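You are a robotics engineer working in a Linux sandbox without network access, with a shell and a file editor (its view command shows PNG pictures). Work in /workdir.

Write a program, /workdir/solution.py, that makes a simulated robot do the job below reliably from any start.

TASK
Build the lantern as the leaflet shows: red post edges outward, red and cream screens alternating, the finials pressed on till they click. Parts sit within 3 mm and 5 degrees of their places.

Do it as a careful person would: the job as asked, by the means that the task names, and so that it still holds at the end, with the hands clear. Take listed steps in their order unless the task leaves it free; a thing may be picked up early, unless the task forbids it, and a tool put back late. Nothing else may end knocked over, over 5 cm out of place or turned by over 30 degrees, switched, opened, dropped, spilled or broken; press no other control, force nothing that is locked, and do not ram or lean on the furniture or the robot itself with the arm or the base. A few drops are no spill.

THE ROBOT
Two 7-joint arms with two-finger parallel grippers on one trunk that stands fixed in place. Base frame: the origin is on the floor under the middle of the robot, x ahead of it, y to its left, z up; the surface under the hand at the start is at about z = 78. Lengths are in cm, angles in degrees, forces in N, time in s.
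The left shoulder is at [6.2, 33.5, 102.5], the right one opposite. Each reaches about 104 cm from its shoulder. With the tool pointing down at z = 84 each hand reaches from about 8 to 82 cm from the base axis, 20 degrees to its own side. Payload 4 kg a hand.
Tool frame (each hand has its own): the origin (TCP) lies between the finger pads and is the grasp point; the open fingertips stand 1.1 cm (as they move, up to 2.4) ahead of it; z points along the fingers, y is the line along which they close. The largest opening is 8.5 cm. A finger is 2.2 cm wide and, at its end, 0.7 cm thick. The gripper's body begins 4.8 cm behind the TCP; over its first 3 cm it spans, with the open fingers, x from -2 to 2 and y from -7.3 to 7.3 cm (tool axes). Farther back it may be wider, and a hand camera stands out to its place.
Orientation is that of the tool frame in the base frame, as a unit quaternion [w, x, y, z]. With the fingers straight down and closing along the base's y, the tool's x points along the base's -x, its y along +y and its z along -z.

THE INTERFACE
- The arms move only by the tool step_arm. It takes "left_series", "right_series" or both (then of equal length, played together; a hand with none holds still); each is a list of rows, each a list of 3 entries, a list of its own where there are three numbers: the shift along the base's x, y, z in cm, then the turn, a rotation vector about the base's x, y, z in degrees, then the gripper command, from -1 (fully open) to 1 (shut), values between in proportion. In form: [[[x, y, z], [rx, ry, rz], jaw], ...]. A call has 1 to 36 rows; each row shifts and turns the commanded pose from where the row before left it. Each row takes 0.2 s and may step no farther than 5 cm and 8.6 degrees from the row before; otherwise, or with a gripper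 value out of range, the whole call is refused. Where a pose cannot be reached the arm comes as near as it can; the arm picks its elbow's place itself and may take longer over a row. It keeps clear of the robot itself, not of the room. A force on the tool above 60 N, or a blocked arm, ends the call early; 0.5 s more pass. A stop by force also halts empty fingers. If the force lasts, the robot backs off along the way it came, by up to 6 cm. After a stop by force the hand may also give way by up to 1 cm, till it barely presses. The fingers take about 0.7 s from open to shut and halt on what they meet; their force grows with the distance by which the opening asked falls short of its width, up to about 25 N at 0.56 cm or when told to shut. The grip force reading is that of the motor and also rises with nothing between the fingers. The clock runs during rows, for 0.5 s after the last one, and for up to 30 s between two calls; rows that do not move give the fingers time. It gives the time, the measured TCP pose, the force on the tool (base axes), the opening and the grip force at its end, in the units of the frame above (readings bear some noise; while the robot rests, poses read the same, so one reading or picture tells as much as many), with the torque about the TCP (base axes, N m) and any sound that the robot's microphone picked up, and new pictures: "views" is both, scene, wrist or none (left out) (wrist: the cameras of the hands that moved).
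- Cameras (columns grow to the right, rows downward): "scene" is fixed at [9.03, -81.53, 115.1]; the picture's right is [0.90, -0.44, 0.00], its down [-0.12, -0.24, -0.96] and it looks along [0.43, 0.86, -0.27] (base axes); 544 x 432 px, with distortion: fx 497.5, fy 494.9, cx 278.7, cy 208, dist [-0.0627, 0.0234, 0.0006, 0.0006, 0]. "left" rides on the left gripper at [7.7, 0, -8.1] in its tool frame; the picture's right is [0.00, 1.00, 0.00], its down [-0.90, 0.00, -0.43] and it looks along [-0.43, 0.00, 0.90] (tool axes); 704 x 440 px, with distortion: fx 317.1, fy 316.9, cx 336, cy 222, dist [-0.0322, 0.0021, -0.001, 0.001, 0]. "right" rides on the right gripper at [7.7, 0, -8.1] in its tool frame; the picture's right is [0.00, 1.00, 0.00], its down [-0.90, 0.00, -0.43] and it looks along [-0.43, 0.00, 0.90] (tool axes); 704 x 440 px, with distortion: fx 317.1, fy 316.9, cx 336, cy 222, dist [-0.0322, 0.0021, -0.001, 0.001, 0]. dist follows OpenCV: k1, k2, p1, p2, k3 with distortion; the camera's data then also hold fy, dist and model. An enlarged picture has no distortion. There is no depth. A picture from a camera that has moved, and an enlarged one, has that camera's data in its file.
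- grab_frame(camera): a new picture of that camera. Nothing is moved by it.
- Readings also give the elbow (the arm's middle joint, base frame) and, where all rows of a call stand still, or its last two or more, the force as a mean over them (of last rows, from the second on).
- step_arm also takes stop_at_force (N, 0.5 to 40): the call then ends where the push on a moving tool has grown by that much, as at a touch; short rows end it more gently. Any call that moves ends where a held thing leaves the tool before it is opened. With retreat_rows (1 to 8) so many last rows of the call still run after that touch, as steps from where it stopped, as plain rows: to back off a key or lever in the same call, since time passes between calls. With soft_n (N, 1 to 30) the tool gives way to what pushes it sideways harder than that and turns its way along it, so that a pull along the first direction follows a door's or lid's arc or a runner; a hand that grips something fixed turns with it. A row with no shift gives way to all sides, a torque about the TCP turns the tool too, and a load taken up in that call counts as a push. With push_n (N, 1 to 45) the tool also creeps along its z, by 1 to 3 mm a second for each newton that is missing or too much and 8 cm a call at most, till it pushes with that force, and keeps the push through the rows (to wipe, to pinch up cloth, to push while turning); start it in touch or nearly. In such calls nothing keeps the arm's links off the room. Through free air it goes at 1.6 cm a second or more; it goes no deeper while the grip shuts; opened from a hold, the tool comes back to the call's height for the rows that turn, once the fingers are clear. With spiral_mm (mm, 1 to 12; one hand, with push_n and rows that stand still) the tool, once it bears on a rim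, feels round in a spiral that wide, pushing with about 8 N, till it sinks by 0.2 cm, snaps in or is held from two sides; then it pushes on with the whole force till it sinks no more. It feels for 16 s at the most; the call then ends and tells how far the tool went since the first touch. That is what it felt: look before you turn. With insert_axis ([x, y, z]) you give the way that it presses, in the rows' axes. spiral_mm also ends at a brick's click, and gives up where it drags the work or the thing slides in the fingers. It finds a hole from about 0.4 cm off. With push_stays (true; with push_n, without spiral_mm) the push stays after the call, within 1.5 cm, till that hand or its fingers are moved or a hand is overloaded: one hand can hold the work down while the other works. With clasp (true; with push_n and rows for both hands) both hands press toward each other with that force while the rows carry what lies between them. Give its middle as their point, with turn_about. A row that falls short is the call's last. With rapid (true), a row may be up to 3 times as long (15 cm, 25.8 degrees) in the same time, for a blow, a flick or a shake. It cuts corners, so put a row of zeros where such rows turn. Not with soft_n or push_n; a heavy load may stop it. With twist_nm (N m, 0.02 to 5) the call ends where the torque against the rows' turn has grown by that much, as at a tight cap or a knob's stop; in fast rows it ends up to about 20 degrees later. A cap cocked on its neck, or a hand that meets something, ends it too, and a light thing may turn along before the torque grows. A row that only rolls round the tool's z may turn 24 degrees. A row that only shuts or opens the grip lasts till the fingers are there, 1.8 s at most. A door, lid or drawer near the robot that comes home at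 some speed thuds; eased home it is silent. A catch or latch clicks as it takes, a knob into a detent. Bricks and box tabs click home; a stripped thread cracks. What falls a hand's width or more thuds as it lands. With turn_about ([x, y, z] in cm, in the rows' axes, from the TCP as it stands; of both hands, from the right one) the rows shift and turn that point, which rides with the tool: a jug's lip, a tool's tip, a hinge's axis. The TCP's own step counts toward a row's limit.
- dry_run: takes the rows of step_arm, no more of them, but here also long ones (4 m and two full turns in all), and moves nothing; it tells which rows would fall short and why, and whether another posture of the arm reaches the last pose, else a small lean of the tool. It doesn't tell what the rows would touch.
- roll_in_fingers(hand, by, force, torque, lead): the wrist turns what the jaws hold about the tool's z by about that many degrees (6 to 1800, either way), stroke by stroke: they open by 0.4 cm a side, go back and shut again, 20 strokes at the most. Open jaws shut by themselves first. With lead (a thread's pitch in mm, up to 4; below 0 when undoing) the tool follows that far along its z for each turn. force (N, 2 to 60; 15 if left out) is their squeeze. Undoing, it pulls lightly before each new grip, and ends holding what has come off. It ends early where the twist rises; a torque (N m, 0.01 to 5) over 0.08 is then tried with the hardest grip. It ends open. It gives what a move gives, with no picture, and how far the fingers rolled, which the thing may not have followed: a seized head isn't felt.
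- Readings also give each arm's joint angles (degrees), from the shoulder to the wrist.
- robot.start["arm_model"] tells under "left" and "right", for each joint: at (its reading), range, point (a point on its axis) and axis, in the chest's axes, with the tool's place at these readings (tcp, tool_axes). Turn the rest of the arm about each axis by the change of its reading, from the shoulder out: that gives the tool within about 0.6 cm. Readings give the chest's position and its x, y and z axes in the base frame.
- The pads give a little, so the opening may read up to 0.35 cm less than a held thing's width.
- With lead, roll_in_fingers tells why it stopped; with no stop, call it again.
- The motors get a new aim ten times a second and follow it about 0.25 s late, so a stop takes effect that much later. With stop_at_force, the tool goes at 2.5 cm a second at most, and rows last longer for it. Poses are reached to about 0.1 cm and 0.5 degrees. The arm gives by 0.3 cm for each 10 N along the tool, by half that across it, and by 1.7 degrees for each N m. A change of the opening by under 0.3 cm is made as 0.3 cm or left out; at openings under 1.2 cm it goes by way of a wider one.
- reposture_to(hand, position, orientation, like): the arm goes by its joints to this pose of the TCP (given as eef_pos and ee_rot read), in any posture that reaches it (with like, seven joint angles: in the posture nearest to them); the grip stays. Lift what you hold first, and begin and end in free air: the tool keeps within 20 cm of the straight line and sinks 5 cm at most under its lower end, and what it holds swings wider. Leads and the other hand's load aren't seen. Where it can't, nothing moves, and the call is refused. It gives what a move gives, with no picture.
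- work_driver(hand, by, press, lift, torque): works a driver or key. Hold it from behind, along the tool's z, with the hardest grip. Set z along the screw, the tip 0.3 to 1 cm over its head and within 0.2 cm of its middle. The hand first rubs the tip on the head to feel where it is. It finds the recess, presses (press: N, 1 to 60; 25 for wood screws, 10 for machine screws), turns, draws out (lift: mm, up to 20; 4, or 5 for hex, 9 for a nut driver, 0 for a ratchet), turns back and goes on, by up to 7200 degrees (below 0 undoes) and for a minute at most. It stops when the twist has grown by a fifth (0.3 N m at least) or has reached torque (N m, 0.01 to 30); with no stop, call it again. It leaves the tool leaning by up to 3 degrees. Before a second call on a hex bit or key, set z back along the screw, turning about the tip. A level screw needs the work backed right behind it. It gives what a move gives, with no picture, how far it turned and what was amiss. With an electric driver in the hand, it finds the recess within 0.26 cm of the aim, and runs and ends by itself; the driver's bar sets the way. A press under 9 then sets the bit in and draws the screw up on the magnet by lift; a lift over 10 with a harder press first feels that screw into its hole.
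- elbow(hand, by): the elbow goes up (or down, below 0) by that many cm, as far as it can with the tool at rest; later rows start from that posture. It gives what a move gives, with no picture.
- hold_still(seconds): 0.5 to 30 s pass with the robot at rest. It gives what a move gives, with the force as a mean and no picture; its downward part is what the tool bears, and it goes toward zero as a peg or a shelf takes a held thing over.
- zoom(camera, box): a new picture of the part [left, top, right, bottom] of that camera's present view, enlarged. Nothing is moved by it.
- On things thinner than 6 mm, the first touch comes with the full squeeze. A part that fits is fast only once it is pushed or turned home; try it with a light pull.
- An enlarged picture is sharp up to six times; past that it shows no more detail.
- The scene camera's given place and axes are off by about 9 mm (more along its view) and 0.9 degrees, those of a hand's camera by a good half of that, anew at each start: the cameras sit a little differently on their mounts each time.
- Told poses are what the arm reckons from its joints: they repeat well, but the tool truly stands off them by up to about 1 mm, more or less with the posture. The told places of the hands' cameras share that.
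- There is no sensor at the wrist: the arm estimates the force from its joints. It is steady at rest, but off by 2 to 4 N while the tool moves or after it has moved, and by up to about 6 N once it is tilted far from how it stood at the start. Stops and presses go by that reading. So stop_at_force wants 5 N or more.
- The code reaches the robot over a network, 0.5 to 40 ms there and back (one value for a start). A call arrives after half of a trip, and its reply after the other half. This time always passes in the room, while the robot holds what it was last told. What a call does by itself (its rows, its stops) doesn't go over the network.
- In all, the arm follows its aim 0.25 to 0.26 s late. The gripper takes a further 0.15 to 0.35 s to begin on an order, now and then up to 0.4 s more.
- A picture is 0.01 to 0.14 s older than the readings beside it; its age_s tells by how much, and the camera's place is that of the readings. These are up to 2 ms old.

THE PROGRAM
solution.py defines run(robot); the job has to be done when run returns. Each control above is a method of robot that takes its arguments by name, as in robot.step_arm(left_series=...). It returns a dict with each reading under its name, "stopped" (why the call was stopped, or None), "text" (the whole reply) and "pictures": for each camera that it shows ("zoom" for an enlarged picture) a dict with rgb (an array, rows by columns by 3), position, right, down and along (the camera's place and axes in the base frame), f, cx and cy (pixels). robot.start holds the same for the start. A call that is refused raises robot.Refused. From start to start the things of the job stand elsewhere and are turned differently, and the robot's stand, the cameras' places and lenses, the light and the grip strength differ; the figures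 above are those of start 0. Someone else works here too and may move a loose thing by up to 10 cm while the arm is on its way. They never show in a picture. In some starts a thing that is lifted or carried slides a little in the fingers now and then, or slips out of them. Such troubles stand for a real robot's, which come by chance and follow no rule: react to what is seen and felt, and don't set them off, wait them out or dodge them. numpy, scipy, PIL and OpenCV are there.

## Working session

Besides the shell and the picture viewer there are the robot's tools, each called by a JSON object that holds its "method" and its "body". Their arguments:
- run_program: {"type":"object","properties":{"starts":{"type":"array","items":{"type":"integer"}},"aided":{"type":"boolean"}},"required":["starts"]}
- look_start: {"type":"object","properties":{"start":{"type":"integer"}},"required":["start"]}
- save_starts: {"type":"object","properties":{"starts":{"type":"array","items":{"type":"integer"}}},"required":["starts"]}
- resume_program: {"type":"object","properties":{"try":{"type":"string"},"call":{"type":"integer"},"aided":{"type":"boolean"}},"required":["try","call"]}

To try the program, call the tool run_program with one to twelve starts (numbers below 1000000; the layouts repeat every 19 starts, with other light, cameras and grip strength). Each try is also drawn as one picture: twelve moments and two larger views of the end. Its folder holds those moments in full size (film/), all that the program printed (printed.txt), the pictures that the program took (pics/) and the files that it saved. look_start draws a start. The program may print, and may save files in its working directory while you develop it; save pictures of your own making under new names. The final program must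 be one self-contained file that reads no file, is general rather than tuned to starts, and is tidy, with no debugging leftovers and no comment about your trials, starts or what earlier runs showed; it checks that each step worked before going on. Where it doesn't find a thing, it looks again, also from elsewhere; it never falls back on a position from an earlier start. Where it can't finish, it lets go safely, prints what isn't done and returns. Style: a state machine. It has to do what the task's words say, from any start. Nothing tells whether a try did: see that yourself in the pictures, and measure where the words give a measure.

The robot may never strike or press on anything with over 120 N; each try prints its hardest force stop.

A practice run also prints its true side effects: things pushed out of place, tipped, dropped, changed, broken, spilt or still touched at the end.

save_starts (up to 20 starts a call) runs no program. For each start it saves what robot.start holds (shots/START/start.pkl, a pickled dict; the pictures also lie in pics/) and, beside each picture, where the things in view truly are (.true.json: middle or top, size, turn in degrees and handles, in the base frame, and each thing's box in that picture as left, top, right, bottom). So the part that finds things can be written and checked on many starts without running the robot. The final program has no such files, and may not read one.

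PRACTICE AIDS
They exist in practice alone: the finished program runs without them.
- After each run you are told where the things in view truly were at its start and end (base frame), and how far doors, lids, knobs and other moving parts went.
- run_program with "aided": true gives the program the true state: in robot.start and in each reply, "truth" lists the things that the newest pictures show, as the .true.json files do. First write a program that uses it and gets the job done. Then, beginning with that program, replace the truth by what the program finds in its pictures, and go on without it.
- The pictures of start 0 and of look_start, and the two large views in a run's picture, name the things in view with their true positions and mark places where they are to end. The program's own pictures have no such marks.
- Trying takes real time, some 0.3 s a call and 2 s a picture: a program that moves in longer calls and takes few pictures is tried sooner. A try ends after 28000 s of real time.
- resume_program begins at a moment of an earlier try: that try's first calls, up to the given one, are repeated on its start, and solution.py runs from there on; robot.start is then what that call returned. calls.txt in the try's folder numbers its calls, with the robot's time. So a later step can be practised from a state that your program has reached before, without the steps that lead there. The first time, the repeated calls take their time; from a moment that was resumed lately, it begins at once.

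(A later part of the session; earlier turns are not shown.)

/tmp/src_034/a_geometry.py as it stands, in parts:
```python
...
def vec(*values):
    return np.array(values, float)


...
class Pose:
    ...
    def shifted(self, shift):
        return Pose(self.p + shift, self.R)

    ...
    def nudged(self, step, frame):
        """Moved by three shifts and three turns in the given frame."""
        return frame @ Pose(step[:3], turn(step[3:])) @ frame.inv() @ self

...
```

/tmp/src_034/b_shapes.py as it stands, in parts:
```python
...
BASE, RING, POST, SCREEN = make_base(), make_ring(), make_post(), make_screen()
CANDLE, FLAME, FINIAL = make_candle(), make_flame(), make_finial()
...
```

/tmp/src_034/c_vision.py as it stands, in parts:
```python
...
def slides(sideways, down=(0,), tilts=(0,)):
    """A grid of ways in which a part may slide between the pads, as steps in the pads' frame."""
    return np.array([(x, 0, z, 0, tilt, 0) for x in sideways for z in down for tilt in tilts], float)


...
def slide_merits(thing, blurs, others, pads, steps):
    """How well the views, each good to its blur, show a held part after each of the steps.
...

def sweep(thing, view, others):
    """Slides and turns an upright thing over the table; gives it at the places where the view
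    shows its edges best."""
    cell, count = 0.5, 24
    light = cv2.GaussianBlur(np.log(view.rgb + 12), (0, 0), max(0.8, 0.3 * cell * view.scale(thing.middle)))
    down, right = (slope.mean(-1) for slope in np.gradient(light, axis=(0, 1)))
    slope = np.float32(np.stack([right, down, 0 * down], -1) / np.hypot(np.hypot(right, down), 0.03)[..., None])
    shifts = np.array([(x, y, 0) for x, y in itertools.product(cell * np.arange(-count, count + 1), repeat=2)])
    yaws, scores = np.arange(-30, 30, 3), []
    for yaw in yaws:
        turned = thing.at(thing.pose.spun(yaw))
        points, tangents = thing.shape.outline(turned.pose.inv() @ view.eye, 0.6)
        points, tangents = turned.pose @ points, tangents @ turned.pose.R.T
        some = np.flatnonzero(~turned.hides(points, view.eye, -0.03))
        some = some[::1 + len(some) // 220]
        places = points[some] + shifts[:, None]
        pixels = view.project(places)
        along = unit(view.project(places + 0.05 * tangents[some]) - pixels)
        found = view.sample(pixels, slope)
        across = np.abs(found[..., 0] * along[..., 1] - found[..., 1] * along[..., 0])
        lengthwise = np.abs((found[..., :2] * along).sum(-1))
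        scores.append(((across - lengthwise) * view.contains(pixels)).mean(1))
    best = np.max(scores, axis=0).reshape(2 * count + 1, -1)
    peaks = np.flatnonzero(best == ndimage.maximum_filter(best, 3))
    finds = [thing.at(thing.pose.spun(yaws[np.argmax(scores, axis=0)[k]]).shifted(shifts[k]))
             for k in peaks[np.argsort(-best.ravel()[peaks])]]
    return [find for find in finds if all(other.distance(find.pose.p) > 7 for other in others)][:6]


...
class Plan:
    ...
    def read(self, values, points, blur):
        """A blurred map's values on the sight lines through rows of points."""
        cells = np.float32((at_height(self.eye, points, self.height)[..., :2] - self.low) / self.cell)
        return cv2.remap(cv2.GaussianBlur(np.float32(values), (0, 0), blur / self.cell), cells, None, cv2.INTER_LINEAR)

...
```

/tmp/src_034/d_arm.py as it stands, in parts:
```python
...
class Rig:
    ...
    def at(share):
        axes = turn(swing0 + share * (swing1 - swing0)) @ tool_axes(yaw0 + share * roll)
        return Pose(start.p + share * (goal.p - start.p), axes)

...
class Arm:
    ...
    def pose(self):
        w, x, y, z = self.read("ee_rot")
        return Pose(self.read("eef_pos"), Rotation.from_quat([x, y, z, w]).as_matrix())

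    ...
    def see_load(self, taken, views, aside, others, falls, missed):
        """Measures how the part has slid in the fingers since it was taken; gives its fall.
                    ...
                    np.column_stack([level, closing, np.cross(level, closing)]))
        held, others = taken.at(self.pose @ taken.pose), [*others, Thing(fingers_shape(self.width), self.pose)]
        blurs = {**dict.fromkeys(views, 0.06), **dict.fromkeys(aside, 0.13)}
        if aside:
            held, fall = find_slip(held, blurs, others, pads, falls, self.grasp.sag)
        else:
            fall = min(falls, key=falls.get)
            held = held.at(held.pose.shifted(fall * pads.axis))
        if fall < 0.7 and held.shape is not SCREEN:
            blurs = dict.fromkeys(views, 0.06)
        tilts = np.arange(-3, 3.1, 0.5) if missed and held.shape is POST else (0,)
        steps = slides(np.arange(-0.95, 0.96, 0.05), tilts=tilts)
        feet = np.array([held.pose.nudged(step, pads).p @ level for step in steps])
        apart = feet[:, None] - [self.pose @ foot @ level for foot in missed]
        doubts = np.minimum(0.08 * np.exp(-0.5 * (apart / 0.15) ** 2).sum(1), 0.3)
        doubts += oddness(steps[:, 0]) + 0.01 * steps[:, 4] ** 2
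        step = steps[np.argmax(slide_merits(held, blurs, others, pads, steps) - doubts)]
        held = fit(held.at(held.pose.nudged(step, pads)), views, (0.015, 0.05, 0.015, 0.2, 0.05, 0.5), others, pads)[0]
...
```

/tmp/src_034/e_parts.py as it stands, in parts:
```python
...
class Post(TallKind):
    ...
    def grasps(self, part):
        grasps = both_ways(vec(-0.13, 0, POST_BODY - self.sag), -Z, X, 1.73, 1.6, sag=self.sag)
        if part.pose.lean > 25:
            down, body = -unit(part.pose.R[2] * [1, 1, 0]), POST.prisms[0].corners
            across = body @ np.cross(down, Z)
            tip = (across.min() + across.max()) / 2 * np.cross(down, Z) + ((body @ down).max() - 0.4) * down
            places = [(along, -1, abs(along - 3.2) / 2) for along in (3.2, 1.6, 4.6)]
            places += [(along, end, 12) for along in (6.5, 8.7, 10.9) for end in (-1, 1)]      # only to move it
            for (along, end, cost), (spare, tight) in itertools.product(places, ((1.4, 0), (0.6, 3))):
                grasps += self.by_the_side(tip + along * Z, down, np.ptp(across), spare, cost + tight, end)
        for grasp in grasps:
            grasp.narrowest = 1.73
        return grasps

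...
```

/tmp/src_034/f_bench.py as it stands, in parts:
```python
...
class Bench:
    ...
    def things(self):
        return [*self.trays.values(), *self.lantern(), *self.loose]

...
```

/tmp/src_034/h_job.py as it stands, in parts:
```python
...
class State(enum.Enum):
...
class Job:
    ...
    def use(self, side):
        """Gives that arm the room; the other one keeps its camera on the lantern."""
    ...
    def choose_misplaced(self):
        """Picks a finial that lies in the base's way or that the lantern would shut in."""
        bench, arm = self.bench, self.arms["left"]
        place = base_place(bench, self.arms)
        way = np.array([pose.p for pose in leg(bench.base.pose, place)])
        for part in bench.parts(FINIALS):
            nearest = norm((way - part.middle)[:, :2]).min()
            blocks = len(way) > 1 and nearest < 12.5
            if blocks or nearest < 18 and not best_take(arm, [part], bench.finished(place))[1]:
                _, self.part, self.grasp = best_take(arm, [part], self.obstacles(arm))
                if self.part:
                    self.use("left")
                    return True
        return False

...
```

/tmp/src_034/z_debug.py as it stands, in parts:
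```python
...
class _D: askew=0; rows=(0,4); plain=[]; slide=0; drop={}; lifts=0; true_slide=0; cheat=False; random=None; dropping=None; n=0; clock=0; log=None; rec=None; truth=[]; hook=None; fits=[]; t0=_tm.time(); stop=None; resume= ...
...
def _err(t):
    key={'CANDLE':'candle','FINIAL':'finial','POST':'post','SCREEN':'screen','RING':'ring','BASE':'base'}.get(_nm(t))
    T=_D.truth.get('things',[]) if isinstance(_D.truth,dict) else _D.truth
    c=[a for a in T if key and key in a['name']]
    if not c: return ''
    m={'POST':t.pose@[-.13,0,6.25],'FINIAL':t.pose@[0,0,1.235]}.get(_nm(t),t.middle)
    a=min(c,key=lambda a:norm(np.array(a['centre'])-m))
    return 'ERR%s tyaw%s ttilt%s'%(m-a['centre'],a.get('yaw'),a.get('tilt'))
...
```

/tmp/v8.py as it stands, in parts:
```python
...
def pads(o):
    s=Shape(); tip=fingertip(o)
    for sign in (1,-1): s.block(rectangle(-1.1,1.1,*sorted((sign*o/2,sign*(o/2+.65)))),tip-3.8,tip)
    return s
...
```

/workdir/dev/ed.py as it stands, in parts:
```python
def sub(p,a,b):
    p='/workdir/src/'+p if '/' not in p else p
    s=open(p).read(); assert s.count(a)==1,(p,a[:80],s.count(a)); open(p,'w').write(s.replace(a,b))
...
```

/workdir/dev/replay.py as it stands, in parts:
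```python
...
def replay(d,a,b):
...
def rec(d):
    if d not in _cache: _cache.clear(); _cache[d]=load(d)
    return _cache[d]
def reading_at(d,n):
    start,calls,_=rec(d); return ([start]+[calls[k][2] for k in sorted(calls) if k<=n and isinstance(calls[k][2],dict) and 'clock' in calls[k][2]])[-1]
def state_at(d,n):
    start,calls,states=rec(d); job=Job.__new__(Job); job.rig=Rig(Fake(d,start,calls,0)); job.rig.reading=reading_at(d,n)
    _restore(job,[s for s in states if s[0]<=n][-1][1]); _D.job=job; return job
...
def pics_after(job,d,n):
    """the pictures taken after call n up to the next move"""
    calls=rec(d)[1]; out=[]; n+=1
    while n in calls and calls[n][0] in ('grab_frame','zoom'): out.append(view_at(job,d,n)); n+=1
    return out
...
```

{"method": "run_program", "body": {"starts": [97,99,102,104,105,106], "aided": true}}

```text
start 97: the program ran to its end; ended at 406 s after 215 calls; force stops 0; side effects: none; picture: runs/035_start97/film.png
truly, at the start (base frame, cm): lantern base middle [41.6, -2.2, 79.3], turned 87.0 degrees; battery candle middle [42.4, 17.0, 82.8], turned -156.0 degrees; top ring middle [39.3, -26.0, 80.5], turned -92.0 degrees; lantern post middle [48.0, 32.1, 86.7], turned -90.0 degrees; lantern screen middle [51.7, -31.5, 84.7], turned -92.0 degrees; lantern post middle [48.0, 25.1, 86.7], turned -90.0 degrees; lantern screen middle [52.0, -21.1, 84.7], turned -92.0 degrees; lantern post middle [48.0, 18.1, 86.7], turned -90.0 degrees; lantern screen middle [56.5, -21.2, 84.7], turned -92.0 degrees; lantern post middle [55.0, 32.1, 86.7], turned -90.0 degrees; lantern screen middle [56.2, -31.6, 84.7], turned -92.0 degrees; lantern post middle [55.0, 25.1, 86.7], turned -90.0 degrees; lantern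 screen middle [60.7, -31.7, 84.7], turned -92.0 degrees; lantern post middle [55.0, 18.1, 86.7], turned -90.0 degrees; lantern screen middle [61.0, -21.3, 84.7], turned -92.0 degrees; brass finial middle [34.0, 33.5, 80.0], turned -90.0 degrees
truly, at the end (base frame, cm): lantern base middle [41.6, -2.2, 79.3], turned 87.0 degrees; battery candle middle [41.6, -2.4, 83.2], turned -159.0 degrees; top ring middle [39.3, -26.0, 80.5], turned -92.0 degrees; lantern post middle [48.2, -6.5, 87.0], turned -33.0 degrees; lantern screen middle [51.7, -31.5, 84.7], turned -92.0 degrees; lantern post middle [48.0, 25.1, 86.7], turned -91.0 degrees; lantern screen middle [52.0, -21.1, 84.7], turned -92.0 degrees; lantern post middle [48.0, 18.1, 86.7], turned -90.0 degrees; lantern screen middle [56.5, -21.2, 84.7], turned -92.0 degrees; lantern post middle [55.0, 32.1, 86.7], turned -90.0 degrees; lantern screen middle [56.2, -31.6, 84.7], turned -92.0 degrees; lantern post middle [45.1, 28.0, 81.1], turned -83.0 degrees; lantern screen middle [60.7, -31.7, 84.7], turned -92.0 degrees; lantern post middle [55.0, 18.1, 86.7], turned -90.0 degrees; lantern screen middle [61.0, -21.3, 84.7], turned -92.0 degrees; brass finial middle [34.0, 33.5, 80.0], turned -90.0 degrees
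carry: the part slipped out of the fingers
relay: the post can't be taken the right way
relay: the post can't be taken the right way
relay: the post can't be taken the right way
relay: the post can't be taken the right way
relay: the post can't be taken the right way
relay: the post can't be taken the right way
not done: post not in place, post not in place, post not in place, post not in place, post not in place, red screen not in place, red screen not in place, red screen not in place, cream screen not in place, cream screen not in place, cream screen not in place, ring not in place, finial not in place, finial not in place, finial not in place, finial not in place, finial not in place, finial not in place

start 99: the program ran to its end; ended at 946 s after 435 calls; force stops 0; side effects: none; picture: runs/035_start99/film.png
truly, at the start (base frame, cm): lantern base middle [47.3, -2.3, 79.3], turned 7.0 degrees; battery candle middle [41.2, 8.5, 80.6], turned 175.0 degrees; top ring middle [40.2, -25.5, 80.5], turned -94.0 degrees; lantern post middle [48.0, 32.1, 86.7], turned -90.0 degrees; lantern screen middle [52.3, -31.4, 84.7], turned -94.0 degrees; lantern post middle [48.0, 25.1, 86.7], turned -90.0 degrees; lantern screen middle [53.0, -21.1, 84.7], turned -94.0 degrees; lantern post middle [48.0, 18.1, 86.7], turned -90.0 degrees; lantern screen middle [57.5, -21.3, 84.7], turned -94.0 degrees; lantern post middle [55.0, 32.1, 86.7], turned -90.0 degrees; lantern screen middle [56.8, -31.7, 84.7], turned -94.0 degrees; lantern post middle [55.0, 25.1, 86.7], turned -90.0 degrees; lantern screen middle [61.3, -32.0, 84.7], turned -94.0 degrees; lantern post middle [55.0, 18.1, 86.7], turned -90.0 degrees; lantern screen middle [62.0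, -21.6, 84.7], turned -94.0 degrees; brass finial middle [34.4, 35.7, 79.7], turned 109.0 degrees
truly, at the end (base frame, cm): lantern base middle [47.3, -2.3, 79.3], turned 7.0 degrees; battery candle middle [47.3, -2.3, 83.2], turned 98.0 degrees; top ring middle [40.2, -25.5, 80.5], turned -94.0 degrees; lantern post middle [39.4, -3.2, 87.0], turned -173.0 degrees; lantern screen middle [52.3, -31.4, 84.7], turned -94.0 degrees; lantern post middle [52.0, -8.5, 87.0], turned -53.0 degrees; lantern screen middle [53.0, -21.1, 84.7], turned -94.0 degrees; lantern post middle [44.2, -9.5, 87.0], turned -113.0 degrees; lantern screen middle [57.5, -21.3, 84.7], turned -94.0 degrees; lantern post middle [42.5, 4.0, 87.0], turned 127.0 degrees; lantern screen middle [56.8, -31.7, 84.7], turned -94.0 degrees; lantern post middle [55.1, -1.3, 87.0], turned 7.0 degrees; lantern screen middle [61.3, -32.0, 84.7], turned -94.0 degrees; lantern post middle [50.3, 5.0, 87.0], turned 67.0 degrees; lantern screen middle [62.0, -21.6, 84.7], turned -94.0 degrees; brass finial middle [34.6, 35.8, 79.7], turned 21.0 degrees
carry: the part slipped out of the fingers
carry: the part slipped out of the fingers
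take: the post is not where it was
take: the post is not where it was
take: the post lies otherwise than it seemed
not done: red screen not in place, red screen not in place, red screen not in place, cream screen not in place, cream screen not in place, cream screen not in place, ring not in place, finial not in place, finial not in place, finial not in place, finial not in place, finial not in place, finial not in place

start 102: the program ran to its end; ended at 572 s after 335 calls; force stops 0; side effects: none; picture: runs/035_start102/film.png
truly, at the start (base frame, cm): lantern base middle [50.8, -0.3, 79.3], turned 13.0 degrees; battery candle middle [34.6, 10.4, 82.0], turned 37.0 degrees; top ring middle [39.6, -28.1, 80.5], turned -95.0 degrees; lantern post middle [50.6, 33.3, 86.7], turned -92.0 degrees; lantern screen middle [51.7, -34.2, 84.7], turned -95.0 degrees; lantern post middle [50.3, 26.3, 86.7], turned -92.0 degrees; lantern screen middle [52.5, -23.9, 84.7], turned -95.0 degrees; lantern post middle [50.0, 19.3, 86.7], turned -92.0 degrees; lantern screen middle [57.0, -24.2, 84.7], turned -95.0 degrees; lantern post middle [57.6, 33.0, 86.7], turned -92.0 degrees; lantern screen middle [56.2, -34.6, 84.7], turned -95.0 degrees; lantern post middle [57.3, 26.0, 86.7], turned -92.0 degrees; lantern screen middle [60.6, -34.9, 84.7], turned -95.0 degrees; lantern post middle [57.0, 19.0, 86.7], turned -92.0 degrees; lantern screen middle [61.5, -24.6, 84.7], turned -95.0 degrees; brass finial middle [46.1, 31.9, 79.7], turned 11.0 degrees
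truly, at the end (base frame, cm): lantern base middle [49.6, -0.6, 79.3], turned 13.0 degrees; battery candle middle [49.7, -0.5, 83.2], turned -55.0 degrees; top ring middle [39.6, -28.1, 80.5], turned -95.0 degrees; lantern post middle [47.3, -8.0, 87.0], turned -107.0 degrees; lantern screen middle [51.7, -34.2, 84.7], turned -95.0 degrees; lantern post middle [54.9, -6.4, 87.0], turned -48.0 degrees; lantern screen middle [52.5, -23.9, 84.7], turned -95.0 degrees; lantern post middle [57.3, 1.1, 87.0], turned 13.0 degrees; lantern screen middle [57.0, -24.2, 84.7], turned -95.0 degrees; lantern post middle [52.0, 6.9, 87.0], turned 73.0 degrees; lantern screen middle [56.2, -34.6, 84.7], turned -95.0 degrees; lantern post middle [42.0, -2.3, 87.0], turned -167.0 degrees; lantern screen middle [60.6, -34.9, 84.7], turned -95.0 degrees; lantern post middle [44.4, 5.2, 87.0], turned 132.0 degrees; lantern screen middle [61.5, -24.6, 84.7], turned -95.0 degrees; brass finial middle [46.1, 31.7, 79.7], turned 11.0 degrees
carry: the part slipped out of the fingers
carry: the part slipped out of the fingers
choose: no post can be taken
handover: the post does not show in the fingers
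handover: the post lies otherwise than it seemed
handover: the post lies otherwise than it seemed
not done: red screen not in place, red screen not in place, red screen not in place, cream screen not in place, cream screen not in place, cream screen not in place, ring not in place, finial not in place, finial not in place, finial not in place, finial not in place, finial not in place, finial not in place

start 104: the program ran to its end; ended at 398 s after 246 calls; force stops 0; side effects: none; picture: runs/035_start104/film.png
truly, at the start (base frame, cm): lantern base middle [51.1, -2.1, 79.3], turned 14.0 degrees; battery candle middle [41.5, 15.2, 82.8], turned -173.0 degrees; top ring middle [39.3, -26.4, 80.5], turned -92.0 degrees; lantern post middle [48.0, 32.1, 86.7], turned -90.0 degrees; lantern screen middle [51.6, -32.0, 84.7], turned -92.0 degrees; lantern post middle [48.0, 25.1, 86.7], turned -90.0 degrees; lantern screen middle [51.9, -21.6, 84.7], turned -92.0 degrees; lantern post middle [48.0, 18.1, 86.7], turned -90.0 degrees; lantern screen middle [56.4, -21.7, 84.7], turned -92.0 degrees; lantern post middle [55.0, 32.1, 86.7], turned -90.0 degrees; lantern screen middle [56.1, -32.1, 84.7], turned -92.0 degrees; lantern post middle [55.0, 25.1, 86.7], turned -90.0 degrees; lantern screen middle [60.6, -32.3, 84.7], turned -92.0 degrees; lantern post middle [55.0, 18.1, 86.7], turned -90.0 degrees; lantern screen middle [60.9, -21.9, 84.7], turned -92.0 degrees; brass finial middle [31.7, 18.1, 79.7], turned -179.0 degrees
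truly, at the end (base frame, cm): lantern base middle [51.1, -2.1, 79.3], turned 14.0 degrees; battery candle middle [51.0, -2.2, 83.2], turned -169.0 degrees; top ring middle [39.3, -26.4, 80.5], turned -92.0 degrees; lantern post middle [58.7, -0.3, 87.0], turned 13.0 degrees; lantern screen middle [51.6, -32.0, 84.7], turned -92.0 degrees; lantern post middle [56.5, -7.8, 87.0], turned -47.0 degrees; lantern screen middle [51.9, -21.6, 84.7], turned -92.0 degrees; lantern post middle [53.3, 5.5, 87.0], turned 74.0 degrees; lantern screen middle [56.4, -21.7, 84.7], turned -92.0 degrees; lantern post middle [48.9, -9.6, 87.0], turned -106.0 degrees; lantern screen middle [56.1, -32.1, 84.7], turned -92.0 degrees; lantern post middle [45.7, 3.6, 87.0], turned 134.0 degrees; lantern screen middle [60.6, -32.3, 84.7], turned -92.0 degrees; lantern post middle [43.4, -3.9, 87.0], turned -167.0 degrees; lantern screen middle [60.9, -21.9, 84.7], turned -92.0 degrees; brass finial middle [31.7, 18.3, 79.7], turned 91.0 degrees
carry: the part slipped out of the fingers
carry: the part slipped out of the fingers
not done: red screen not in place, red screen not in place, red screen not in place, cream screen not in place, cream screen not in place, cream screen not in place, ring not in place, finial not in place, finial not in place, finial not in place, finial not in place, finial not in place, finial not in place

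start 105: the program ran to its end; ended at 386 s after 295 calls; force stops 0; side effects: none; picture: runs/035_start105/film.png
truly, at the start (base frame, cm): lantern base middle [68.2, -6.7, 79.3], turned 108.0 degrees; battery candle middle [52.8, 3.0, 80.0], turned 1.0 degrees; top ring middle [54.0, -32.1, 80.5], turned -93.0 degrees; lantern post middle [63.0, 27.1, 86.7], turned -90.0 degrees; lantern screen middle [66.2, -38.0, 84.7], turned -93.0 degrees; lantern post middle [63.0, 20.1, 86.7], turned -90.0 degrees; lantern screen middle [66.8, -27.6, 84.7], turned -93.0 degrees; lantern post middle [63.0, 13.1, 86.7], turned -90.0 degrees; lantern screen middle [71.3, -27.8, 84.7], turned -93.0 degrees; lantern post middle [70.0, 27.1, 86.7], turned -90.0 degrees; lantern screen middle [70.7, -38.2, 84.7], turned -93.0 degrees; lantern post middle [70.0, 20.1, 86.7], turned -90.0 degrees; lantern screen middle [75.2, -38.4, 84.7], turned -93.0 degrees; lantern post middle [70.0, 13.1, 86.7], turned -90.0 degrees; lantern screen middle [75.8, -28.0, 84.7], turned -93.0 degrees; brass finial middle [58.4, 27.9, 79.7], turned 1.0 degrees
truly, at the end (base frame, cm): lantern base middle [51.6, -3.5, 79.3], turned 105.0 degrees; battery candle middle [52.7, 3.0, 82.7], turned 3.0 degrees; top ring middle [54.0, -32.1, 80.5], turned -93.0 degrees; lantern post middle [63.0, 27.1, 86.7], turned -90.0 degrees; lantern screen middle [66.2, -38.0, 84.7], turned -93.0 degrees; lantern post middle [63.0, 20.1, 86.7], turned -90.0 degrees; lantern screen middle [66.8, -27.6, 84.7], turned -93.0 degrees; lantern post middle [63.0, 13.1, 86.7], turned -90.0 degrees; lantern screen middle [71.3, -27.8, 84.7], turned -93.0 degrees; lantern post middle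 [70.0, 27.1, 86.7], turned -90.0 degrees; lantern screen middle [70.7, -38.2, 84.7], turned -93.0 degrees; lantern post middle [70.0, 20.1, 86.7], turned -90.0 degrees; lantern screen middle [75.2, -38.4, 84.7], turned -93.0 degrees; lantern post middle [70.0, 13.1, 86.7], turned -90.0 degrees; lantern screen middle [75.8, -28.0, 84.7], turned -93.0 degrees; brass finial middle [58.4, 27.9, 79.7], turned 1.0 degrees
insert: the candle does not go in
carry: the left arm finds no way there
insert: the candle does not go in
insert: the candle does not go in
insert: the candle does not go in
insert: the candle does not go in
insert: the candle does not go in
not done: candle not in place, post not in place, post not in place, post not in place, post not in place, post not in place, post not in place, red screen not in place, red screen not in place, red screen not in place, cream screen not in place, cream screen not in place, cream screen not in place, ring not in place, finial not in place, finial not in place, finial not in place, finial not in place, finial not in place, finial not in place

start 106: the program ran to its end; ended at 700 s after 369 calls; force stops 0; side effects: none; picture: runs/035_start106/film.png
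truly, at the start (base frame, cm): lantern base middle [39.2, -9.1, 79.3], turned -171.0 degrees; battery candle middle [35.9, 5.4, 82.0], turned 93.0 degrees; top ring middle [40.1, -33.8, 80.5], turned -88.0 degrees; lantern post middle [48.0, 27.1, 86.7], turned -90.0 degrees; lantern screen middle [52.8, -38.4, 84.7], turned -88.0 degrees; lantern post middle [48.0, 20.1, 86.7], turned -90.0 degrees; lantern screen middle [52.4, -28.1, 84.7], turned -88.0 degrees; lantern post middle [48.0, 13.1, 86.7], turned -90.0 degrees; lantern screen middle [56.9, -27.9, 84.7], turned -88.0 degrees; lantern post middle [55.0, 27.1, 86.7], turned -90.0 degrees; lantern screen middle [57.3, -38.3, 84.7], turned -88.0 degrees; lantern post middle [55.0, 20.1, 86.7], turned -90.0 degrees; lantern screen middle [61.8, -38.1, 84.7], turned -88.0 degrees; lantern post middle [55.0, 13.1, 86.7], turned -90.0 degrees; lantern screen middle [61.4, -27.7, 84.7], turned -88.0 degrees; brass finial middle [31.4, 27.9, 79.7], turned -39.0 degrees
truly, at the end (base frame, cm): lantern base middle [39.2, -9.1, 79.3], turned -171.0 degrees; battery candle middle [39.2, -9.1, 83.2], turned 101.0 degrees; top ring middle [40.1, -33.8, 80.5], turned -88.0 degrees; lantern post middle [34.3, -2.9, 87.0], turned 129.0 degrees; lantern screen middle [52.8, -38.4, 84.7], turned -88.0 degrees; lantern post middle [42.1, -1.7, 87.0], turned 69.0 degrees; lantern screen middle [52.4, -28.1, 84.7], turned -88.0 degrees; lantern post middle [31.5, -10.3, 87.0], turned -172.0 degrees; lantern screen middle [56.9, -27.9, 84.7], turned -88.0 degrees; lantern post middle [36.4, -16.4, 87.0], turned -111.0 degrees; lantern screen middle [57.3, -38.3, 84.7], turned -88.0 degrees; lantern post middle [44.2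, -15.2, 87.0], turned -52.0 degrees; lantern screen middle [61.8, -38.1, 84.7], turned -88.0 degrees; lantern post middle [47.0, -7.9, 87.0], turned 8.0 degrees; lantern screen middle [61.4, -27.7, 84.7], turned -88.0 degrees; brass finial middle [31.5, 28.0, 79.7], turned 44.0 degrees
carry: the part slipped out of the fingers
take: the post lies otherwise than it seemed
take: the part slipped out of the fingers
carry: the part slipped out of the fingers
take: the post is not where it was
take: the post lies otherwise than it seemed
not done: red screen not in place, red screen not in place, red screen not in place, cream screen not in place, cream screen not in place, cream screen not in place, ring not in place, finial not in place, finial not in place, finial not in place, finial not in place, finial not in place, finial not in place
```

```bash
cd /workdir; cp dev/solution_034.py solution.py; for s in 97 99 102 104 105 106; do echo "## $s"; grep "^==\|SETBACK\|MISS\|INJECT" runs/035_start$s/log.txt | awk '/^== TAKE/{printf "TAKE(%s,%s,%s) ", $3,$(NF-2),$NF; next} /^== (RELAY|HANDOVER|RECOVER)/{printf "%s%s ", $2,$3; next} /MISS/{printf "MISS%s ", $4; next} /SETBACK/{printf "[%s %s %s %s] ", $3,$4,$5,$6; next} /INJECT/{printf "INJ "; next} /^== CHECK/{printf "ok\n"}'; done | grep -v "^TAKE([^)]*) ok$" | cut -c1-420
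```

```text
## 97
TAKE(#91,0.0,True) INJ [the part slipped out] RECOVER#101 TAKE(#111,12.0,False) HANDOVER#119 RELAY#119 TAKE(#122,12.0,False) HANDOVER#130 RELAY#130 TAKE(#133,12.0,False) INJ HANDOVER#141 RELAY#141 TAKE(#144,12.0,False) HANDOVER#152 RELAY#152 [the post can't be] RECOVER#155 TAKE(#155,12.0,False) HANDOVER#163 RELAY#163 [the post can't be] RECOVER#166 TAKE(#166,12.0,False) HANDOVER#174 RELAY#174 [the post can't be] RECO
TAKE(#92,0.0,True) INJ [the part slipped out] RECOVER#102 TAKE(#112,0.0,True) ok
TAKE(#154,0.0,True) INJ [the part slipped out] RECOVER#164 TAKE(#268,0.0,True) [the post is not] RECOVER#272 TAKE(#333,0.0,True) [the post is not] RECOVER#337 TAKE(#347,0.0,False) [the post lies otherwise] RECOVER#351 TAKE(#351,0.0,False) HANDOVER#359 ok
## 102
TAKE(#106,0.0,True) INJ [the part slipped out] RECOVER#116 TAKE(#136,0.0,True) ok
TAKE(#178,0.0,True) INJ [the part slipped out] RECOVER#188 TAKE(#198,0.8,False) HANDOVER#206 ok
[no post can be] RECOVER#236 TAKE(#258,1.0,False) HANDOVER#266 [the post does not] RECOVER#275 HANDOVER#275 [the post lies otherwise] RECOVER#280 HANDOVER#280 [the post lies otherwise] RECOVER#285 HANDOVER#285 ok
## 104
TAKE(#92,0.0,True) INJ [the part slipped out] RECOVER#102 TAKE(#112,0.0,True) ok
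TAKE(#154,0.0,True) INJ [the part slipped out] RECOVER#164 TAKE(#174,0.0,True) ok
TAKE(#216,0.0,True) MISS1 ok
## 105
TAKE(#46,0.2,True) MISS1 MISS2 MISS3 MISS4 MISS5 MISS6 MISS7 MISS8 MISS9 MISS10 MISS11 MISS12 MISS13 MISS14 MISS15 MISS16 MISS17 MISS18 [the candle does not] RECOVER#239 [the left arm finds] RECOVER#241 [the candle does not] RECOVER#250 [the candle does not] RECOVER#259 [the candle does not] RECOVER#268 [the candle does not] RECOVER#277 [the candle does not] RECOVER#286 ## 106
TAKE(#91,0.0,True) INJ [the part slipped out] RECOVER#101 TAKE(#131,12.0,False) [the post lies otherwise] RECOVER#135 TAKE(#135,12.0,False) [the part slipped out] RECOVER#143 TAKE(#183,0.0,True) ok
TAKE(#226,0.0,True) INJ [the part slipped out] RECOVER#236 TAKE(#246,0.0,True) ok
TAKE(#268,0.0,True) [the post is not] RECOVER#272 TAKE(#302,0.0,False) [the post lies otherwise] RECOVER#306 TAKE(#306,0.0,False) HANDOVER#314 ok
```

```bash
cd /workdir; awk '/^== TAKE #46/,/MISS 4/' runs/035_start105/log.txt | grep -v "TRUE\|^== \(CARRY\|ALIGN\|INSERT\)\|grab_frame\|zoom" | cut -c1-230 | head -70; echo; awk '/^== TAKE #46/,/^== CHECK/' runs/033_start105/log.txt | grep "see_load\|lower\|confirm" | cut -c1-230; grep "see_load" runs/035_start105/log.txt | cut -c1-200 | sed -n 5,14p
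```

```text
== TAKE #46 t72 real133 candle@0 CANDLE [52.72  6.89 79.91] az-89 ln90.8 ERR[-0.03 -0.16 -0.15] tyaw1.0 ttilt90 tool [52.78  2.55 80.85] fingers [-0.01  0.51 -0.86] cost 0.2 direct True
  #48 t85 step l 29  [52.77, -1.02, 86.81] F [0.1, 1.3, 0.5] o 5.44 
      identify [0.32, 0.88, 0.77, 0.2] 1.66 CANDLE [52.74  7.05 79.99] az-89 ln88.6 ERR[-0.01  0.    0.08] tyaw1.0 ttilt90
      confirm [0.32, 0.88, 0.77, 0.2] CANDLE [52.73  7.04 79.99] az-89 ln88.5 ERR[-0.01 -0.01  0.1 ] tyaw1.0 ttilt90 moved [0.02 0.15 0.08]
  #51 t88 step l 4  [52.83, -0.08, 86.39] F [0.2, 0.9, 0.9] o 5.44 
  #52 t91 step l 10 {'stop_at_force': 8.0} [52.79, 2.68, 81.08] F [-1.3, 0.0, 0.9] o 5.44 
  #53 t93 step l 1  [52.78, 2.67, 81.07] F [-1.3, 0.0, 1.0] o 3.92 
  #54 t96 step l 6 {'stop_at_force': 25} [52.78, 2.72, 84.04] F [0.0, 1.6, 0.4] o 3.72 
== SHIFT #54 t96 real149 candle@0 
  #56 t102 step l 28  [43.02, 23.87, 108.28] F [-1.0, 2.7, -1.8] o 3.72 
  #58 t105 step r 12  [68.13, -6.61, 90.05] F [-0.8, 0.2, 0.4] o 0.0 
      refit_base [0.94] (True, 'BASE [68.07 -6.74 80.7 ] az-12 ln0.0 ERR[-0.13 -0.04  0.05] tyaw108.0 ttilt0')
  #60 t106 step r 4  [68.0, -6.75, 84.15] F [-1.9, 0.4, -1.0] o 0.0 
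  #61 t108 step r 7 {'stop_at_force': 8.0} [68.05, -6.77, 82.0] F [-0.9, 1.9, 0.5] o 0.0 
  #62 t118 step r 29 {'stop_at_force': 30} [50.07, -3.27, 82.44] F [9.6, -2.4, 6.9] o 0.0 
  #63 t119 step r 2  [50.84, -3.41, 82.43] F [-1.3, 0.3, 1.4] o 0.0 
  #64 t121 step r 5  [50.84, -3.44, 92.43] F [0.9, 0.7, -0.2] o 0.0 
      spot_base [0.89] (True, 'BASE [51.53 -3.49 80.7 ] az-15 ln0.0 ERR[-0.07  0.01  0.05] tyaw105.0 ttilt0')
      refit_base [0.89] (True, 'BASE [51.53 -3.49 80.7 ] az-15 ln0.0 ERR[-0.07  0.01  0.05] tyaw105.0 ttilt0')
  #67 t125 step r 10  [44.33, -30.55, 108.41] F [2.7, 1.0, 1.2] o 8.48 
  #69 t129 step l 17  [50.84, -4.19, 89.08] F [1.2, 0.1, 2.5] o 3.72 
      see_load [0.2] ('CANDLE [51.5  -3.49 84.68] az-135 ln0.4 ERR[-1.4  -1.46  0.23] tyaw-165.0 ttilt2', 'fall 0.00', 'slid', array([-0.07, -0.05,  0.02]), array([-0.01,  0.  ,  0.01]))
      refit_base [0.76] (True, 'BASE [51.59 -3.52 80.7 ] az-15 ln0.0 ERR[-0.01 -0.02  0.05] tyaw105.0 ttilt0')
  #74 t130 step l 2  [50.95, -4.2, 89.06] F [1.4, 0.1, 2.9] o 3.72 
  #75 t133 step l 8 {'stop_at_force': 8.0} [50.97, -4.23, 85.92] F [1.1, -0.5, 1.4] o 3.72 
      lower [] h 2.32 foot [0.02 0.05]
  #76 t135 step l 12 {'stop_at_force': 6.0} [50.99, -4.29, 85.3] F [1.6, -0.7, 3.0] o 3.72 ["stopped in row 8 (left hand): the force on the tool changed by as much as was asked; the commanded pose now lies on the row's line, as fa
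      lower [] h 1.70 foot [0.06 0.01]
  #77 t137 step l 5 {'stop_at_force': 30} [50.94, -4.25, 87.66] F [1.2, -0.5, 2.0] o 3.72 
      withdraw [] MISS 1 sunk 0.00 falls {np.float64(0.21): np.float64(0.02), np.float64(1.71): 0.1}
  #79 t138 step l 2  [50.88, -4.18, 89.12] F [0.8, 0.1, 0.9] o 3.72 
      see_load [0.2] ('CANDLE [51.33 -3.82 84.51] az-135 ln0.5 ERR[-1.67 -1.69 -0.04] tyaw-166.0 ttilt2', 'fall 0.21', 'slid', array([-0.45,  0.03, -0.21]), array([ 0.02, -0.  , -0.01]))
      refit_base [0.73] (True, 'BASE [51.61 -3.48 80.7 ] az-15 ln0.0 ERR[0.01 0.02 0.05] tyaw105.0 ttilt0')
  #83 t140 step l 2  [51.13, -3.91, 89.33] F [0.5, -0.2, 2.3] o 3.72 
  #84 t142 step l 8 {'stop_at_force': 8.0} [51.13, -3.86, 86.09] F [0.8, 0.0, 4.3] o 3.72 
      lower [] h 2.28 foot [-0.03 -0.01]
  #85 t145 step l 12 {'stop_at_force': 6.0} [51.12, -3.92, 85.32] F [1.4, -0.6, 2.9] o 3.72 ["stopped in row 10 (left hand): the force on the tool changed by as much as was asked; the commanded pose now lies on the row's line, as 
      lower [] h 1.51 foot [-0.03 -0.04]
  #86 t146 step l 3 {'stop_at_force': 30} [51.12, -3.85, 86.26] F [1.7, 0.7, 1.4] o 3.72 
      withdraw [] MISS 2 sunk 0.21 falls {np.float64(0.23): np.float64(0.0)}
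  #88 t147 step l 3  [51.23, -3.77, 89.26] F [0.5, -0.7, 0.3] o 3.72 
      see_load [0.26] ('CANDLE [51.29 -3.66 84.63] az-135 ln0.6 ERR[-1.98 -1.93 -0.02] tyaw-166.0 ttilt2', 'fall 0.23', 'slid', array([-0.68, -0.03, -0.57]), array([-0.05,  0.  ,  0.03]))
      refit_base [0.69] (True, 'BASE [51.61 -3.48 80.7 ] az-15 ln0.0 ERR[0.01 0.02 0.05] tyaw105.0 ttilt0')
  #92 t149 step l 2  [51.51, -3.56, 89.4] F [0.6, -0.4, -0.1] o 3.72 
  #93 t151 step l 8 {'stop_at_force': 8.0} [51.57, -3.55, 86.06] F [1.1, -0.1, 1.2] o 3.72 
      lower [] h 2.23 foot [0.02 0.04]
  #94 t154 step l 12 {'stop_at_force': 6.0} [51.55, -3.54, 85.32] F [2.0, -0.2, 2.2] o 3.72 ["stopped in row 9 (left hand): the force on the tool changed by as much as was asked; the commanded pose now lies on the row's line, as f
      lower [] h 1.49 foot [0.02 0.08]
  #95 t155 step l 3 {'stop_at_force': 30} [51.55, -3.54, 86.23] F [1.7, -0.2, 1.1] o 3.72 
      withdraw [] MISS 3 sunk 0.23 falls {np.float64(0.22): np.float64(0.0)}
  #97 t156 step l 3  [51.56, -3.66, 89.38] F [0.6, 0.1, 1.4] o 3.72 
      see_load [0.17] ('CANDLE [52.32 -2.92 84.76] az-135 ln0.3 ERR[-1.39 -1.29  0.01] tyaw-165.0 ttilt2', 'fall 0.22', 'slid', array([-0.21, -0.02,  0.21]), array([ 0., -0.,  0.]))
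      refit_base [0.83] (True, 'BASE [51.6  -3.49 80.7 ] az-15 ln0.0 ERR[-0.    0.01  0.05] tyaw105.0 ttilt0')
  #101 t157 step l 2  [50.88, -4.28, 89.29] F [0.4, -1.0, 1.3] o 3.72 
  #102 t160 step l 8 {'stop_at_force': 8.0} [50.88, -4.23, 86.11] F [1.6, 0.0, 1.9] o 3.72 
      lower [] h 2.29 foot [0.05 0.  ]
  #103 t162 step l 12 {'stop_at_force': 6.0} [50.87, -4.26, 85.3] F [1.4, -0.3, 3.0] o 3.72 ["stopped in row 10 (left hand): the force on the tool changed by as much as was asked; the commanded pose now lies on the row's line, as 
      lower [] h 1.48 foot [ 0.05 -0.  ]
  #104 t164 step l 3 {'stop_at_force': 30} [50.85, -4.24, 86.2] F [0.1, 0.1, 0.9] o 3.72 
      withdraw [] MISS 4 sunk 0.22 falls {np.float64(0.21): np.float64(0.0)}

      confirm [0.37, 0.85, 0.77, 0.35] CANDLE [52.77  7.02 79.99] az-89 ln88.7 ERR[ 0.01 -0.03  0.08] tyaw1.0 ttilt90 moved [ 0.07  0.19 -0.03]
      see_load [0.78] ('CANDLE [51.46 -3.65 84.72] az-135 ln0.2 ERR[-0.14 -0.13 -0.03] tyaw-162.0 ttilt2', 'fall 0.00', 'slid', array([-0.01, -0.01, -0.02]), array([-0.01, -0.01, -0.02]))
      lower [] h 2.32 foot [ 0.01 -0.  ]
      lower [] h 0.61 foot [0.02 0.01]
      lower [] h 0.01 foot [ 0.03 -0.01]
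      see_load [0.15] ('CANDLE [51.72 -3.37 84.72] az-135 ln0.3 ERR[-1.18 -1.25 -0.03] tyaw-165.0 ttilt2', 'fall 0.21', 'slid', array([-0.09,  0.04,  0.39]), array([-0.01,  0.  ,  0.02]))
      see_load [0.22] ('CANDLE [51.15 -3.82 84.64] az-135 ln0.5 ERR[-1.62 -1.52 -0.01] tyaw-165.0 ttilt1', 'fall 0.23', 'slid', array([-0.36, -0.04, -0.03]), array([-0.01, -0.  ,  0.02]))
      see_load [0.21] ('CANDLE [51.15 -3.56 84.71] az180 ln0.7 ERR[-2.64 -0.01 -0.04] tyaw150.0 ttilt2', 'fall 0.19', 'slid', array([-0.52,  0.01, -0.39]), array([ 0.01,  0.  , -0.01]))
      see_load [0.23] ('CANDLE [51.25 -3.52 84.68] az180 ln0.8 ERR[-2.89 -0.01  0.03] tyaw150.0 ttilt2', 'fall 0.21', 'slid', array([-0.67,  0.05, -0.58]), array([ 0.07,  0.  , -0.05]))
      see_load [0.16] ('CANDLE [52.8  -3.3  84.79] az180 ln0.7 ERR[-1.55  0.11  0.04] tyaw150.0 ttilt2', 'fall 0.19', 'slid', array([ 0.01, -0.08,  0.52]), array([ 0.02,  0.  , -0.06]))
      see_load [0.19] ('CANDLE [51.02 -3.58 84.65] az180 ln0.3 ERR[-2.07  0.02 -0.  ] tyaw150.0 ttilt1', 'fall 0.21', 'slid', array([-0.29, -0.  ,  0.06]), array([-0.  , -0.  , -0.01]))
      see_load [0.23] ('CANDLE [51.12 -3.49 84.76] az180 ln0.5 ERR[-2.55  0.13  0.01] tyaw150.0 ttilt2', 'fall 0.18', 'slid', array([-0.47, -0.05, -0.31]), array([-0.05, -0.  ,  0.  ]))
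      see_load [0.21] ('CANDLE [51.17 -3.38 84.67] az-180 ln0.3 ERR[-2.95  0.01 -0.08] tyaw150.0 ttilt1', 'fall 0.24', 'slid', array([-0.72, -0.03, -0.65]), array([-0.03,  0.  ,  0.05]))
      see_load [0.15] ('CANDLE [51.5  -5.11 84.6 ] az90 ln0.3 ERR[-0.02  1.38 -0.05] tyaw60.0 ttilt2', 'fall 0.22', 'slid', array([ 0.11, -0.  ,  0.76]), array([-0.01, -0.  , -0.02]))
      see_load [0.18] ('CANDLE [51.61 -3.   84.65] az90 ln0.4 ERR[ 0.03  1.72 -0.1 ] tyaw60.0 ttilt1', 'fall 0.21', 'slid', array([-0.05,  0.02,  0.47]), array([-0.01, -0.  ,  0.01]))
```

```bash
cd /workdir; awk '/^== TAKE #111/,/^== TAKE #144/' runs/035_start97/log.txt | grep  "^== TAKE\|confirm\|step l" | cut -c1-220 | head -30; grep -n "class Candle" -A42 src/e_parts.py
```

```text
== TAKE #111 t198 real303 post@-120 POST [51.47 28.16 81.09] az-177 ln89.8 ERR[ 0.13 -0.05  0.13] tyaw-87.0 ttilt90 tool [40.59 27.51 83.29] fingers [-0. -0. -1.] cost 12.0 direct False
  #113 t217 step l 15  [40.58, 27.5, 90.28] F [0.7, 0.2, 3.3] o 3.61 
      confirm [] POST [51.45 28.16 81.08] az-177 ln89.4 ERR[ 0.1  -0.03  0.16] tyaw-87.0 ttilt90 moved [-0.02 -0.   -0.01]
  #116 t220 step l 3  [40.62, 28.28, 90.4] F [-0.3, 1.8, 2.3] o 3.61 
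  #117 t224 step l 12 {'stop_at_force': 8.0} [40.59, 27.66, 83.32] F [1.3, 0.8, 3.0] o 3.61 
  #118 t225 step l 1  [40.6, 27.65, 83.34] F [1.4, 0.7, 3.3] o 2.12 
  #119 t227 step l 5 {'stop_at_force': 25} [40.57, 27.68, 85.95] F [0.6, 0.9, -1.1] o 2.12 
  #120 t233 step l 7 {'stop_at_force': 8.0} [40.63, 27.7, 83.36] F [1.3, 0.7, 2.6] o 2.12 ["stopped in row 7 (left hand): the force on the tool changed by as much as was asked; the commanded pose now lies on the row's li
  #121 t234 step l 1  [40.63, 27.69, 83.37] F [1.3, 0.4, 2.5] o 3.56 
  #122 t235 step l 4  [40.65, 28.24, 90.4] F [0.3, -0.1, 1.5] o 3.56 
== TAKE #122 t235 real335 post@-120 POST [51.45 28.16 81.08] az-177 ln89.4 ERR[ 0.1  -0.03  0.16] tyaw-86.0 ttilt90 tool [40.59 27.54 83.4 ] fingers [-0.01 -0.   -1.  ] cost 12.0 direct False
  #124 t237 step l 3  [40.71, 27.57, 90.45] F [1.0, 1.8, 1.7] o 3.56 
      confirm [] POST [51.42 28.26 81.09] az-176 ln88.9 ERR[ 0.08 -0.    0.23] tyaw-86.0 ttilt90 moved [-0.02  0.1   0.01]
  #127 t240 step l 2  [40.73, 27.19, 90.44] F [1.2, 0.5, 1.9] o 3.56 
  #128 t244 step l 11 {'stop_at_force': 8.0} [40.57, 27.4, 83.45] F [1.8, 1.7, 2.6] o 3.56 
  #129 t245 step l 1  [40.56, 27.4, 83.46] F [1.8, 1.7, 2.8] o 2.12 
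  #130 t247 step l 5 {'stop_at_force': 25} [40.54, 27.38, 86.05] F [0.4, 2.4, -0.1] o 2.12 
  #131 t253 step l 7 {'stop_at_force': 8.0} [40.51, 27.48, 83.43] F [1.1, 0.8, 5.7] o 2.07 
  #132 t255 step l 1  [40.51, 27.5, 83.34] F [2.2, 0.7, 2.4] o 3.45 
  #133 t256 step l 4  [40.59, 27.23, 90.33] F [1.4, -0.1, -0.8] o 3.45 
== TAKE #133 t256 real361 post@-120 POST [51.42 28.26 81.09] az-176 ln88.9 ERR[ 0.18 -0.1   0.23] tyaw-86.0 ttilt90 tool [40.59 27.52 83.48] fingers [-0.02 -0.   -1.  ] cost 12.0 direct False
  #135 t257 step l 2  [40.76, 27.59, 90.5] F [0.9, -0.7, 0.5] o 3.45 
      confirm [] POST [51.41 28.39 81.11] az-176 ln89.0 ERR[ 0.18 -0.01  0.23] tyaw-86.0 ttilt90 moved [-0.01  0.13  0.01]
  #138 t260 step l 2  [40.65, 27.94, 90.53] F [1.4, -0.9, 1.1] o 3.45 
  #139 t265 step l 12 {'stop_at_force': 8.0} [40.54, 27.65, 83.48] F [2.2, 1.3, 1.2] o 3.45 
  #140 t266 step l 1  [40.55, 27.65, 83.49] F [2.2, 1.3, 1.3] o 2.12 
  #141 t268 step l 6 {'stop_at_force': 25} [40.51, 27.65, 86.08] F [1.2, 0.7, -0.7] o 2.12 
  #142 t274 step l 7 {'stop_at_force': 8.0} [40.54, 27.64, 83.43] F [-0.6, 2.0, 5.5] o 2.12 
  #143 t275 step l 1  [40.53, 27.64, 83.35] F [0.0, 1.7, 2.6] o 3.56 
  #144 t276 step l 4  [40.6, 27.96, 90.33] F [2.1, 1.7, 0.6] o 3.56 
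106:class Candle(RoundKind):
107-    name, shape = "candle", CANDLE
108-    entry, hover, sag, gate, height, close_up = WELL_DEPTH, 5.5, 3.1, 6.0, CANDLE_HEIGHT, 13.0
109-    ledges, least_match = (WELL_DEPTH,), 1.55
110-    radius, waist, rock = CANDLE_RADIUS, CANDLE_BODY / 2, 7.0
111-
112-    def grasps(self, part):
113-        if not part.lying:
114-            return self.from_above(2.6, 3.95, 1.8)
115-        grasps = []
116-        for tilt in (30, 40, 20, 10, 0, -15, -30):
117-            tip = vec(-1.5 + pad_dip(tilt), 0, 3.2 if tilt >= 20 else 2.8)
118-            grasps += both_ways(tip, tipped(-X, -Z, tilt), Y, 3.95, 1.5, abs(tilt - 35) / 25, direct=tilt >= 20)
119-        return grasps
120-
121-    def likeness(self, light, red, yellow):
122-        return ramp(yellow, -0.09, -0.2) * ramp(light, -0.55, -0.25) * ramp(red, 0.25, 0.1)
123-
124-
125-class Finial(RoundKind):
126-    name, shape = "finial", FINIAL
127-    entry, hover, release, home, gate, height = PIN - RING_THICK, 2.6, 0.4, 0.6, 2.8, FINIAL_HEIGHT
128-    radius, waist, rock = FINIAL_RADIUS, 1.0, 1.0
129-    ledges, least_agreement, least_match = (entry,), 0.42, 1.2
130-    nose_down = Pose().turned(turn([0, -23, 0]), vec(-FINIAL_RADIUS, 0, 1.33))
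131-
132-    def fit_loose(self, part, views, others, scale=1.0):
133-        """A lying finial rests on its side or, seldom, tipped over onto its knob."""
134-        level = part.at(part.pose @ self.nose_down.inv()) if part.pose.lean > 101 else part
135-        found, score = super().fit_loose(level, views, others, scale)
136-        if part.lying and score > 0.45:
137-            nosed, better = super().fit_loose(level.at(level.pose @ self.nose_down), views, others, scale)
138-            found, score = (nosed, better) if better > score + 0.04 else (found, score)
139-        return found, score
140-
141-    def grasps(self, part):
142-        if not part.lying:
143-            return self.from_above(0.3, 1.78, 1.0)
144-        grasps = []
145-        for tilt in (30, 40, 20, 0, -20, -35):
146-            low = -FINIAL_RADIUS + 0.15 + pad_dip(tilt)
147-            for along in ((0.8, 1.1) if tilt >= 20 else (0.75, 0.2, 1.4)):
148-                grasps += both_ways(vec(low, 0, along), tipped(-X, -Z, tilt), Y, 1.78, 0.9,
```

```bash
cd /workdir; python3 - <<'EOF'
exec(open('/workdir/dev/ed.py').read())
sub('e_parts.py','''            places += [(along, end, 12) for along in (6.5, 8.7, 10.9) for end in (-1, 1)]      # only to move it
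''','''            places += [(along, end, LAST_RESORT) for along in (6.5, 8.7, 10.9) for end in (-1, 1)]
''')
sub('h_job.py','''            if self.part:
                self.use(side)
                return State.TAKE
''','''            if self.part and (group is parts or self.grasp.cost < LAST_RESORT):
                self.use(side)
                return State.TAKE
''')
sub('c_vision.py','''def sweep(thing, view, others):''','''def find_stray(thing, blurs, others, pads):
    """A held part where it has slid far to one side, if it shows much better there."""
    local = slides(np.arange(-0.6, 0.61, 0.05))
    finds = [(slide_merits(thing, blurs, others, pads, 1.5 * local).max() + 0.15, thing.pose)]
    for middle in (-2.7, -1.5, 1.5, 2.7):
        anchor = thing.pose.shifted(middle * pads.R[:, 0])
        merits = slide_merits(thing.at(anchor), blurs, others, pads, local)
        finds.append((merits.max(), anchor.nudged(local[merits.argmax()], pads)))
    return thing.at(max(finds, key=lambda each: each[0])[1])


def sweep(thing, view, others):''')
sub('d_arm.py','''        if fall < 0.7 and held.shape is not SCREEN:
''','''        if missed and held.shape is CANDLE:
            held = find_stray(held, blurs, others, pads)
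        if fall < 0.7 and held.shape is not SCREEN:
''')
EOF
grep -n "^STAND_OFF\|^UPRIGHT" src/*.py; sed -n 1,12p src/e_parts.py
cat > /tmp/t42.py <<'EOF'
import sys; ARG=sys.argv[1:]; sys.argv=['x']
exec(open('/workdir/dev/replay.py').read())
import re
def est(d,n,missed):
    calls=rec(d)[1]; job=state_at(d,n); m=n+1
    while calls[m][0] not in ('grab_frame','zoom'): m+=1
    job.rig.reading=reading_at(d,m); vs=pics_after(job,d,m-1); arm=job.arm; _D.truth=vs[0].truth
    views=[v for v in vs if v.side==arm.side]; aside=[v for v in vs if v.side!=arm.side]
    _D.fits=[]; f=arm.see_load(job.taken,views,aside,job.bench.things(),job.falls,job.missed if missed is None else missed)
    print(d,n,len(getattr(job,'missed',[])),'fall %.2f'%f,_err(arm.held),flush=True)
for a in ARG:
    d,k=a.split(':'); ns=[int(l.split()[2][1:]) for l in open('/workdir/runs/%s/log.txt'%d) if l.startswith('== CARRY') and 'candle' in l]
    for n in ns[:int(k)]: est(d,n,None if int(k)>1 else [vec(9,9,9)])
EOF
```

```text
src/d_arm.py:7:STAND_OFF = 7.0                     # how far back from a grasp the hand looks
src/e_parts.py:16:UPRIGHT = 3.5           # how far a part leans at most as it stands properly in its rack
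# ------------------------------------------------------------ how each kind of part is handled

class Grasp:
    """A way to take a part: the tool's pose in the part's frame, and the openings."""

    def __init__(self, tip, fingers, closing, width, spare, cost=0.0):
        self.tool = Pose(tip - fingertip(width) * fingers,
                         np.column_stack([np.cross(closing, fingers), closing, fingers]))
        self.width, self.gap, self.cost = width, min(width + spare, OPEN), cost
        self.narrowest = width      # the opening if the part turns in the grip
        self.direct = True          # fit for setting the part in, not just for moving it
        self.sag = 0.0              # how far the part could slide toward its foot and still be held
```

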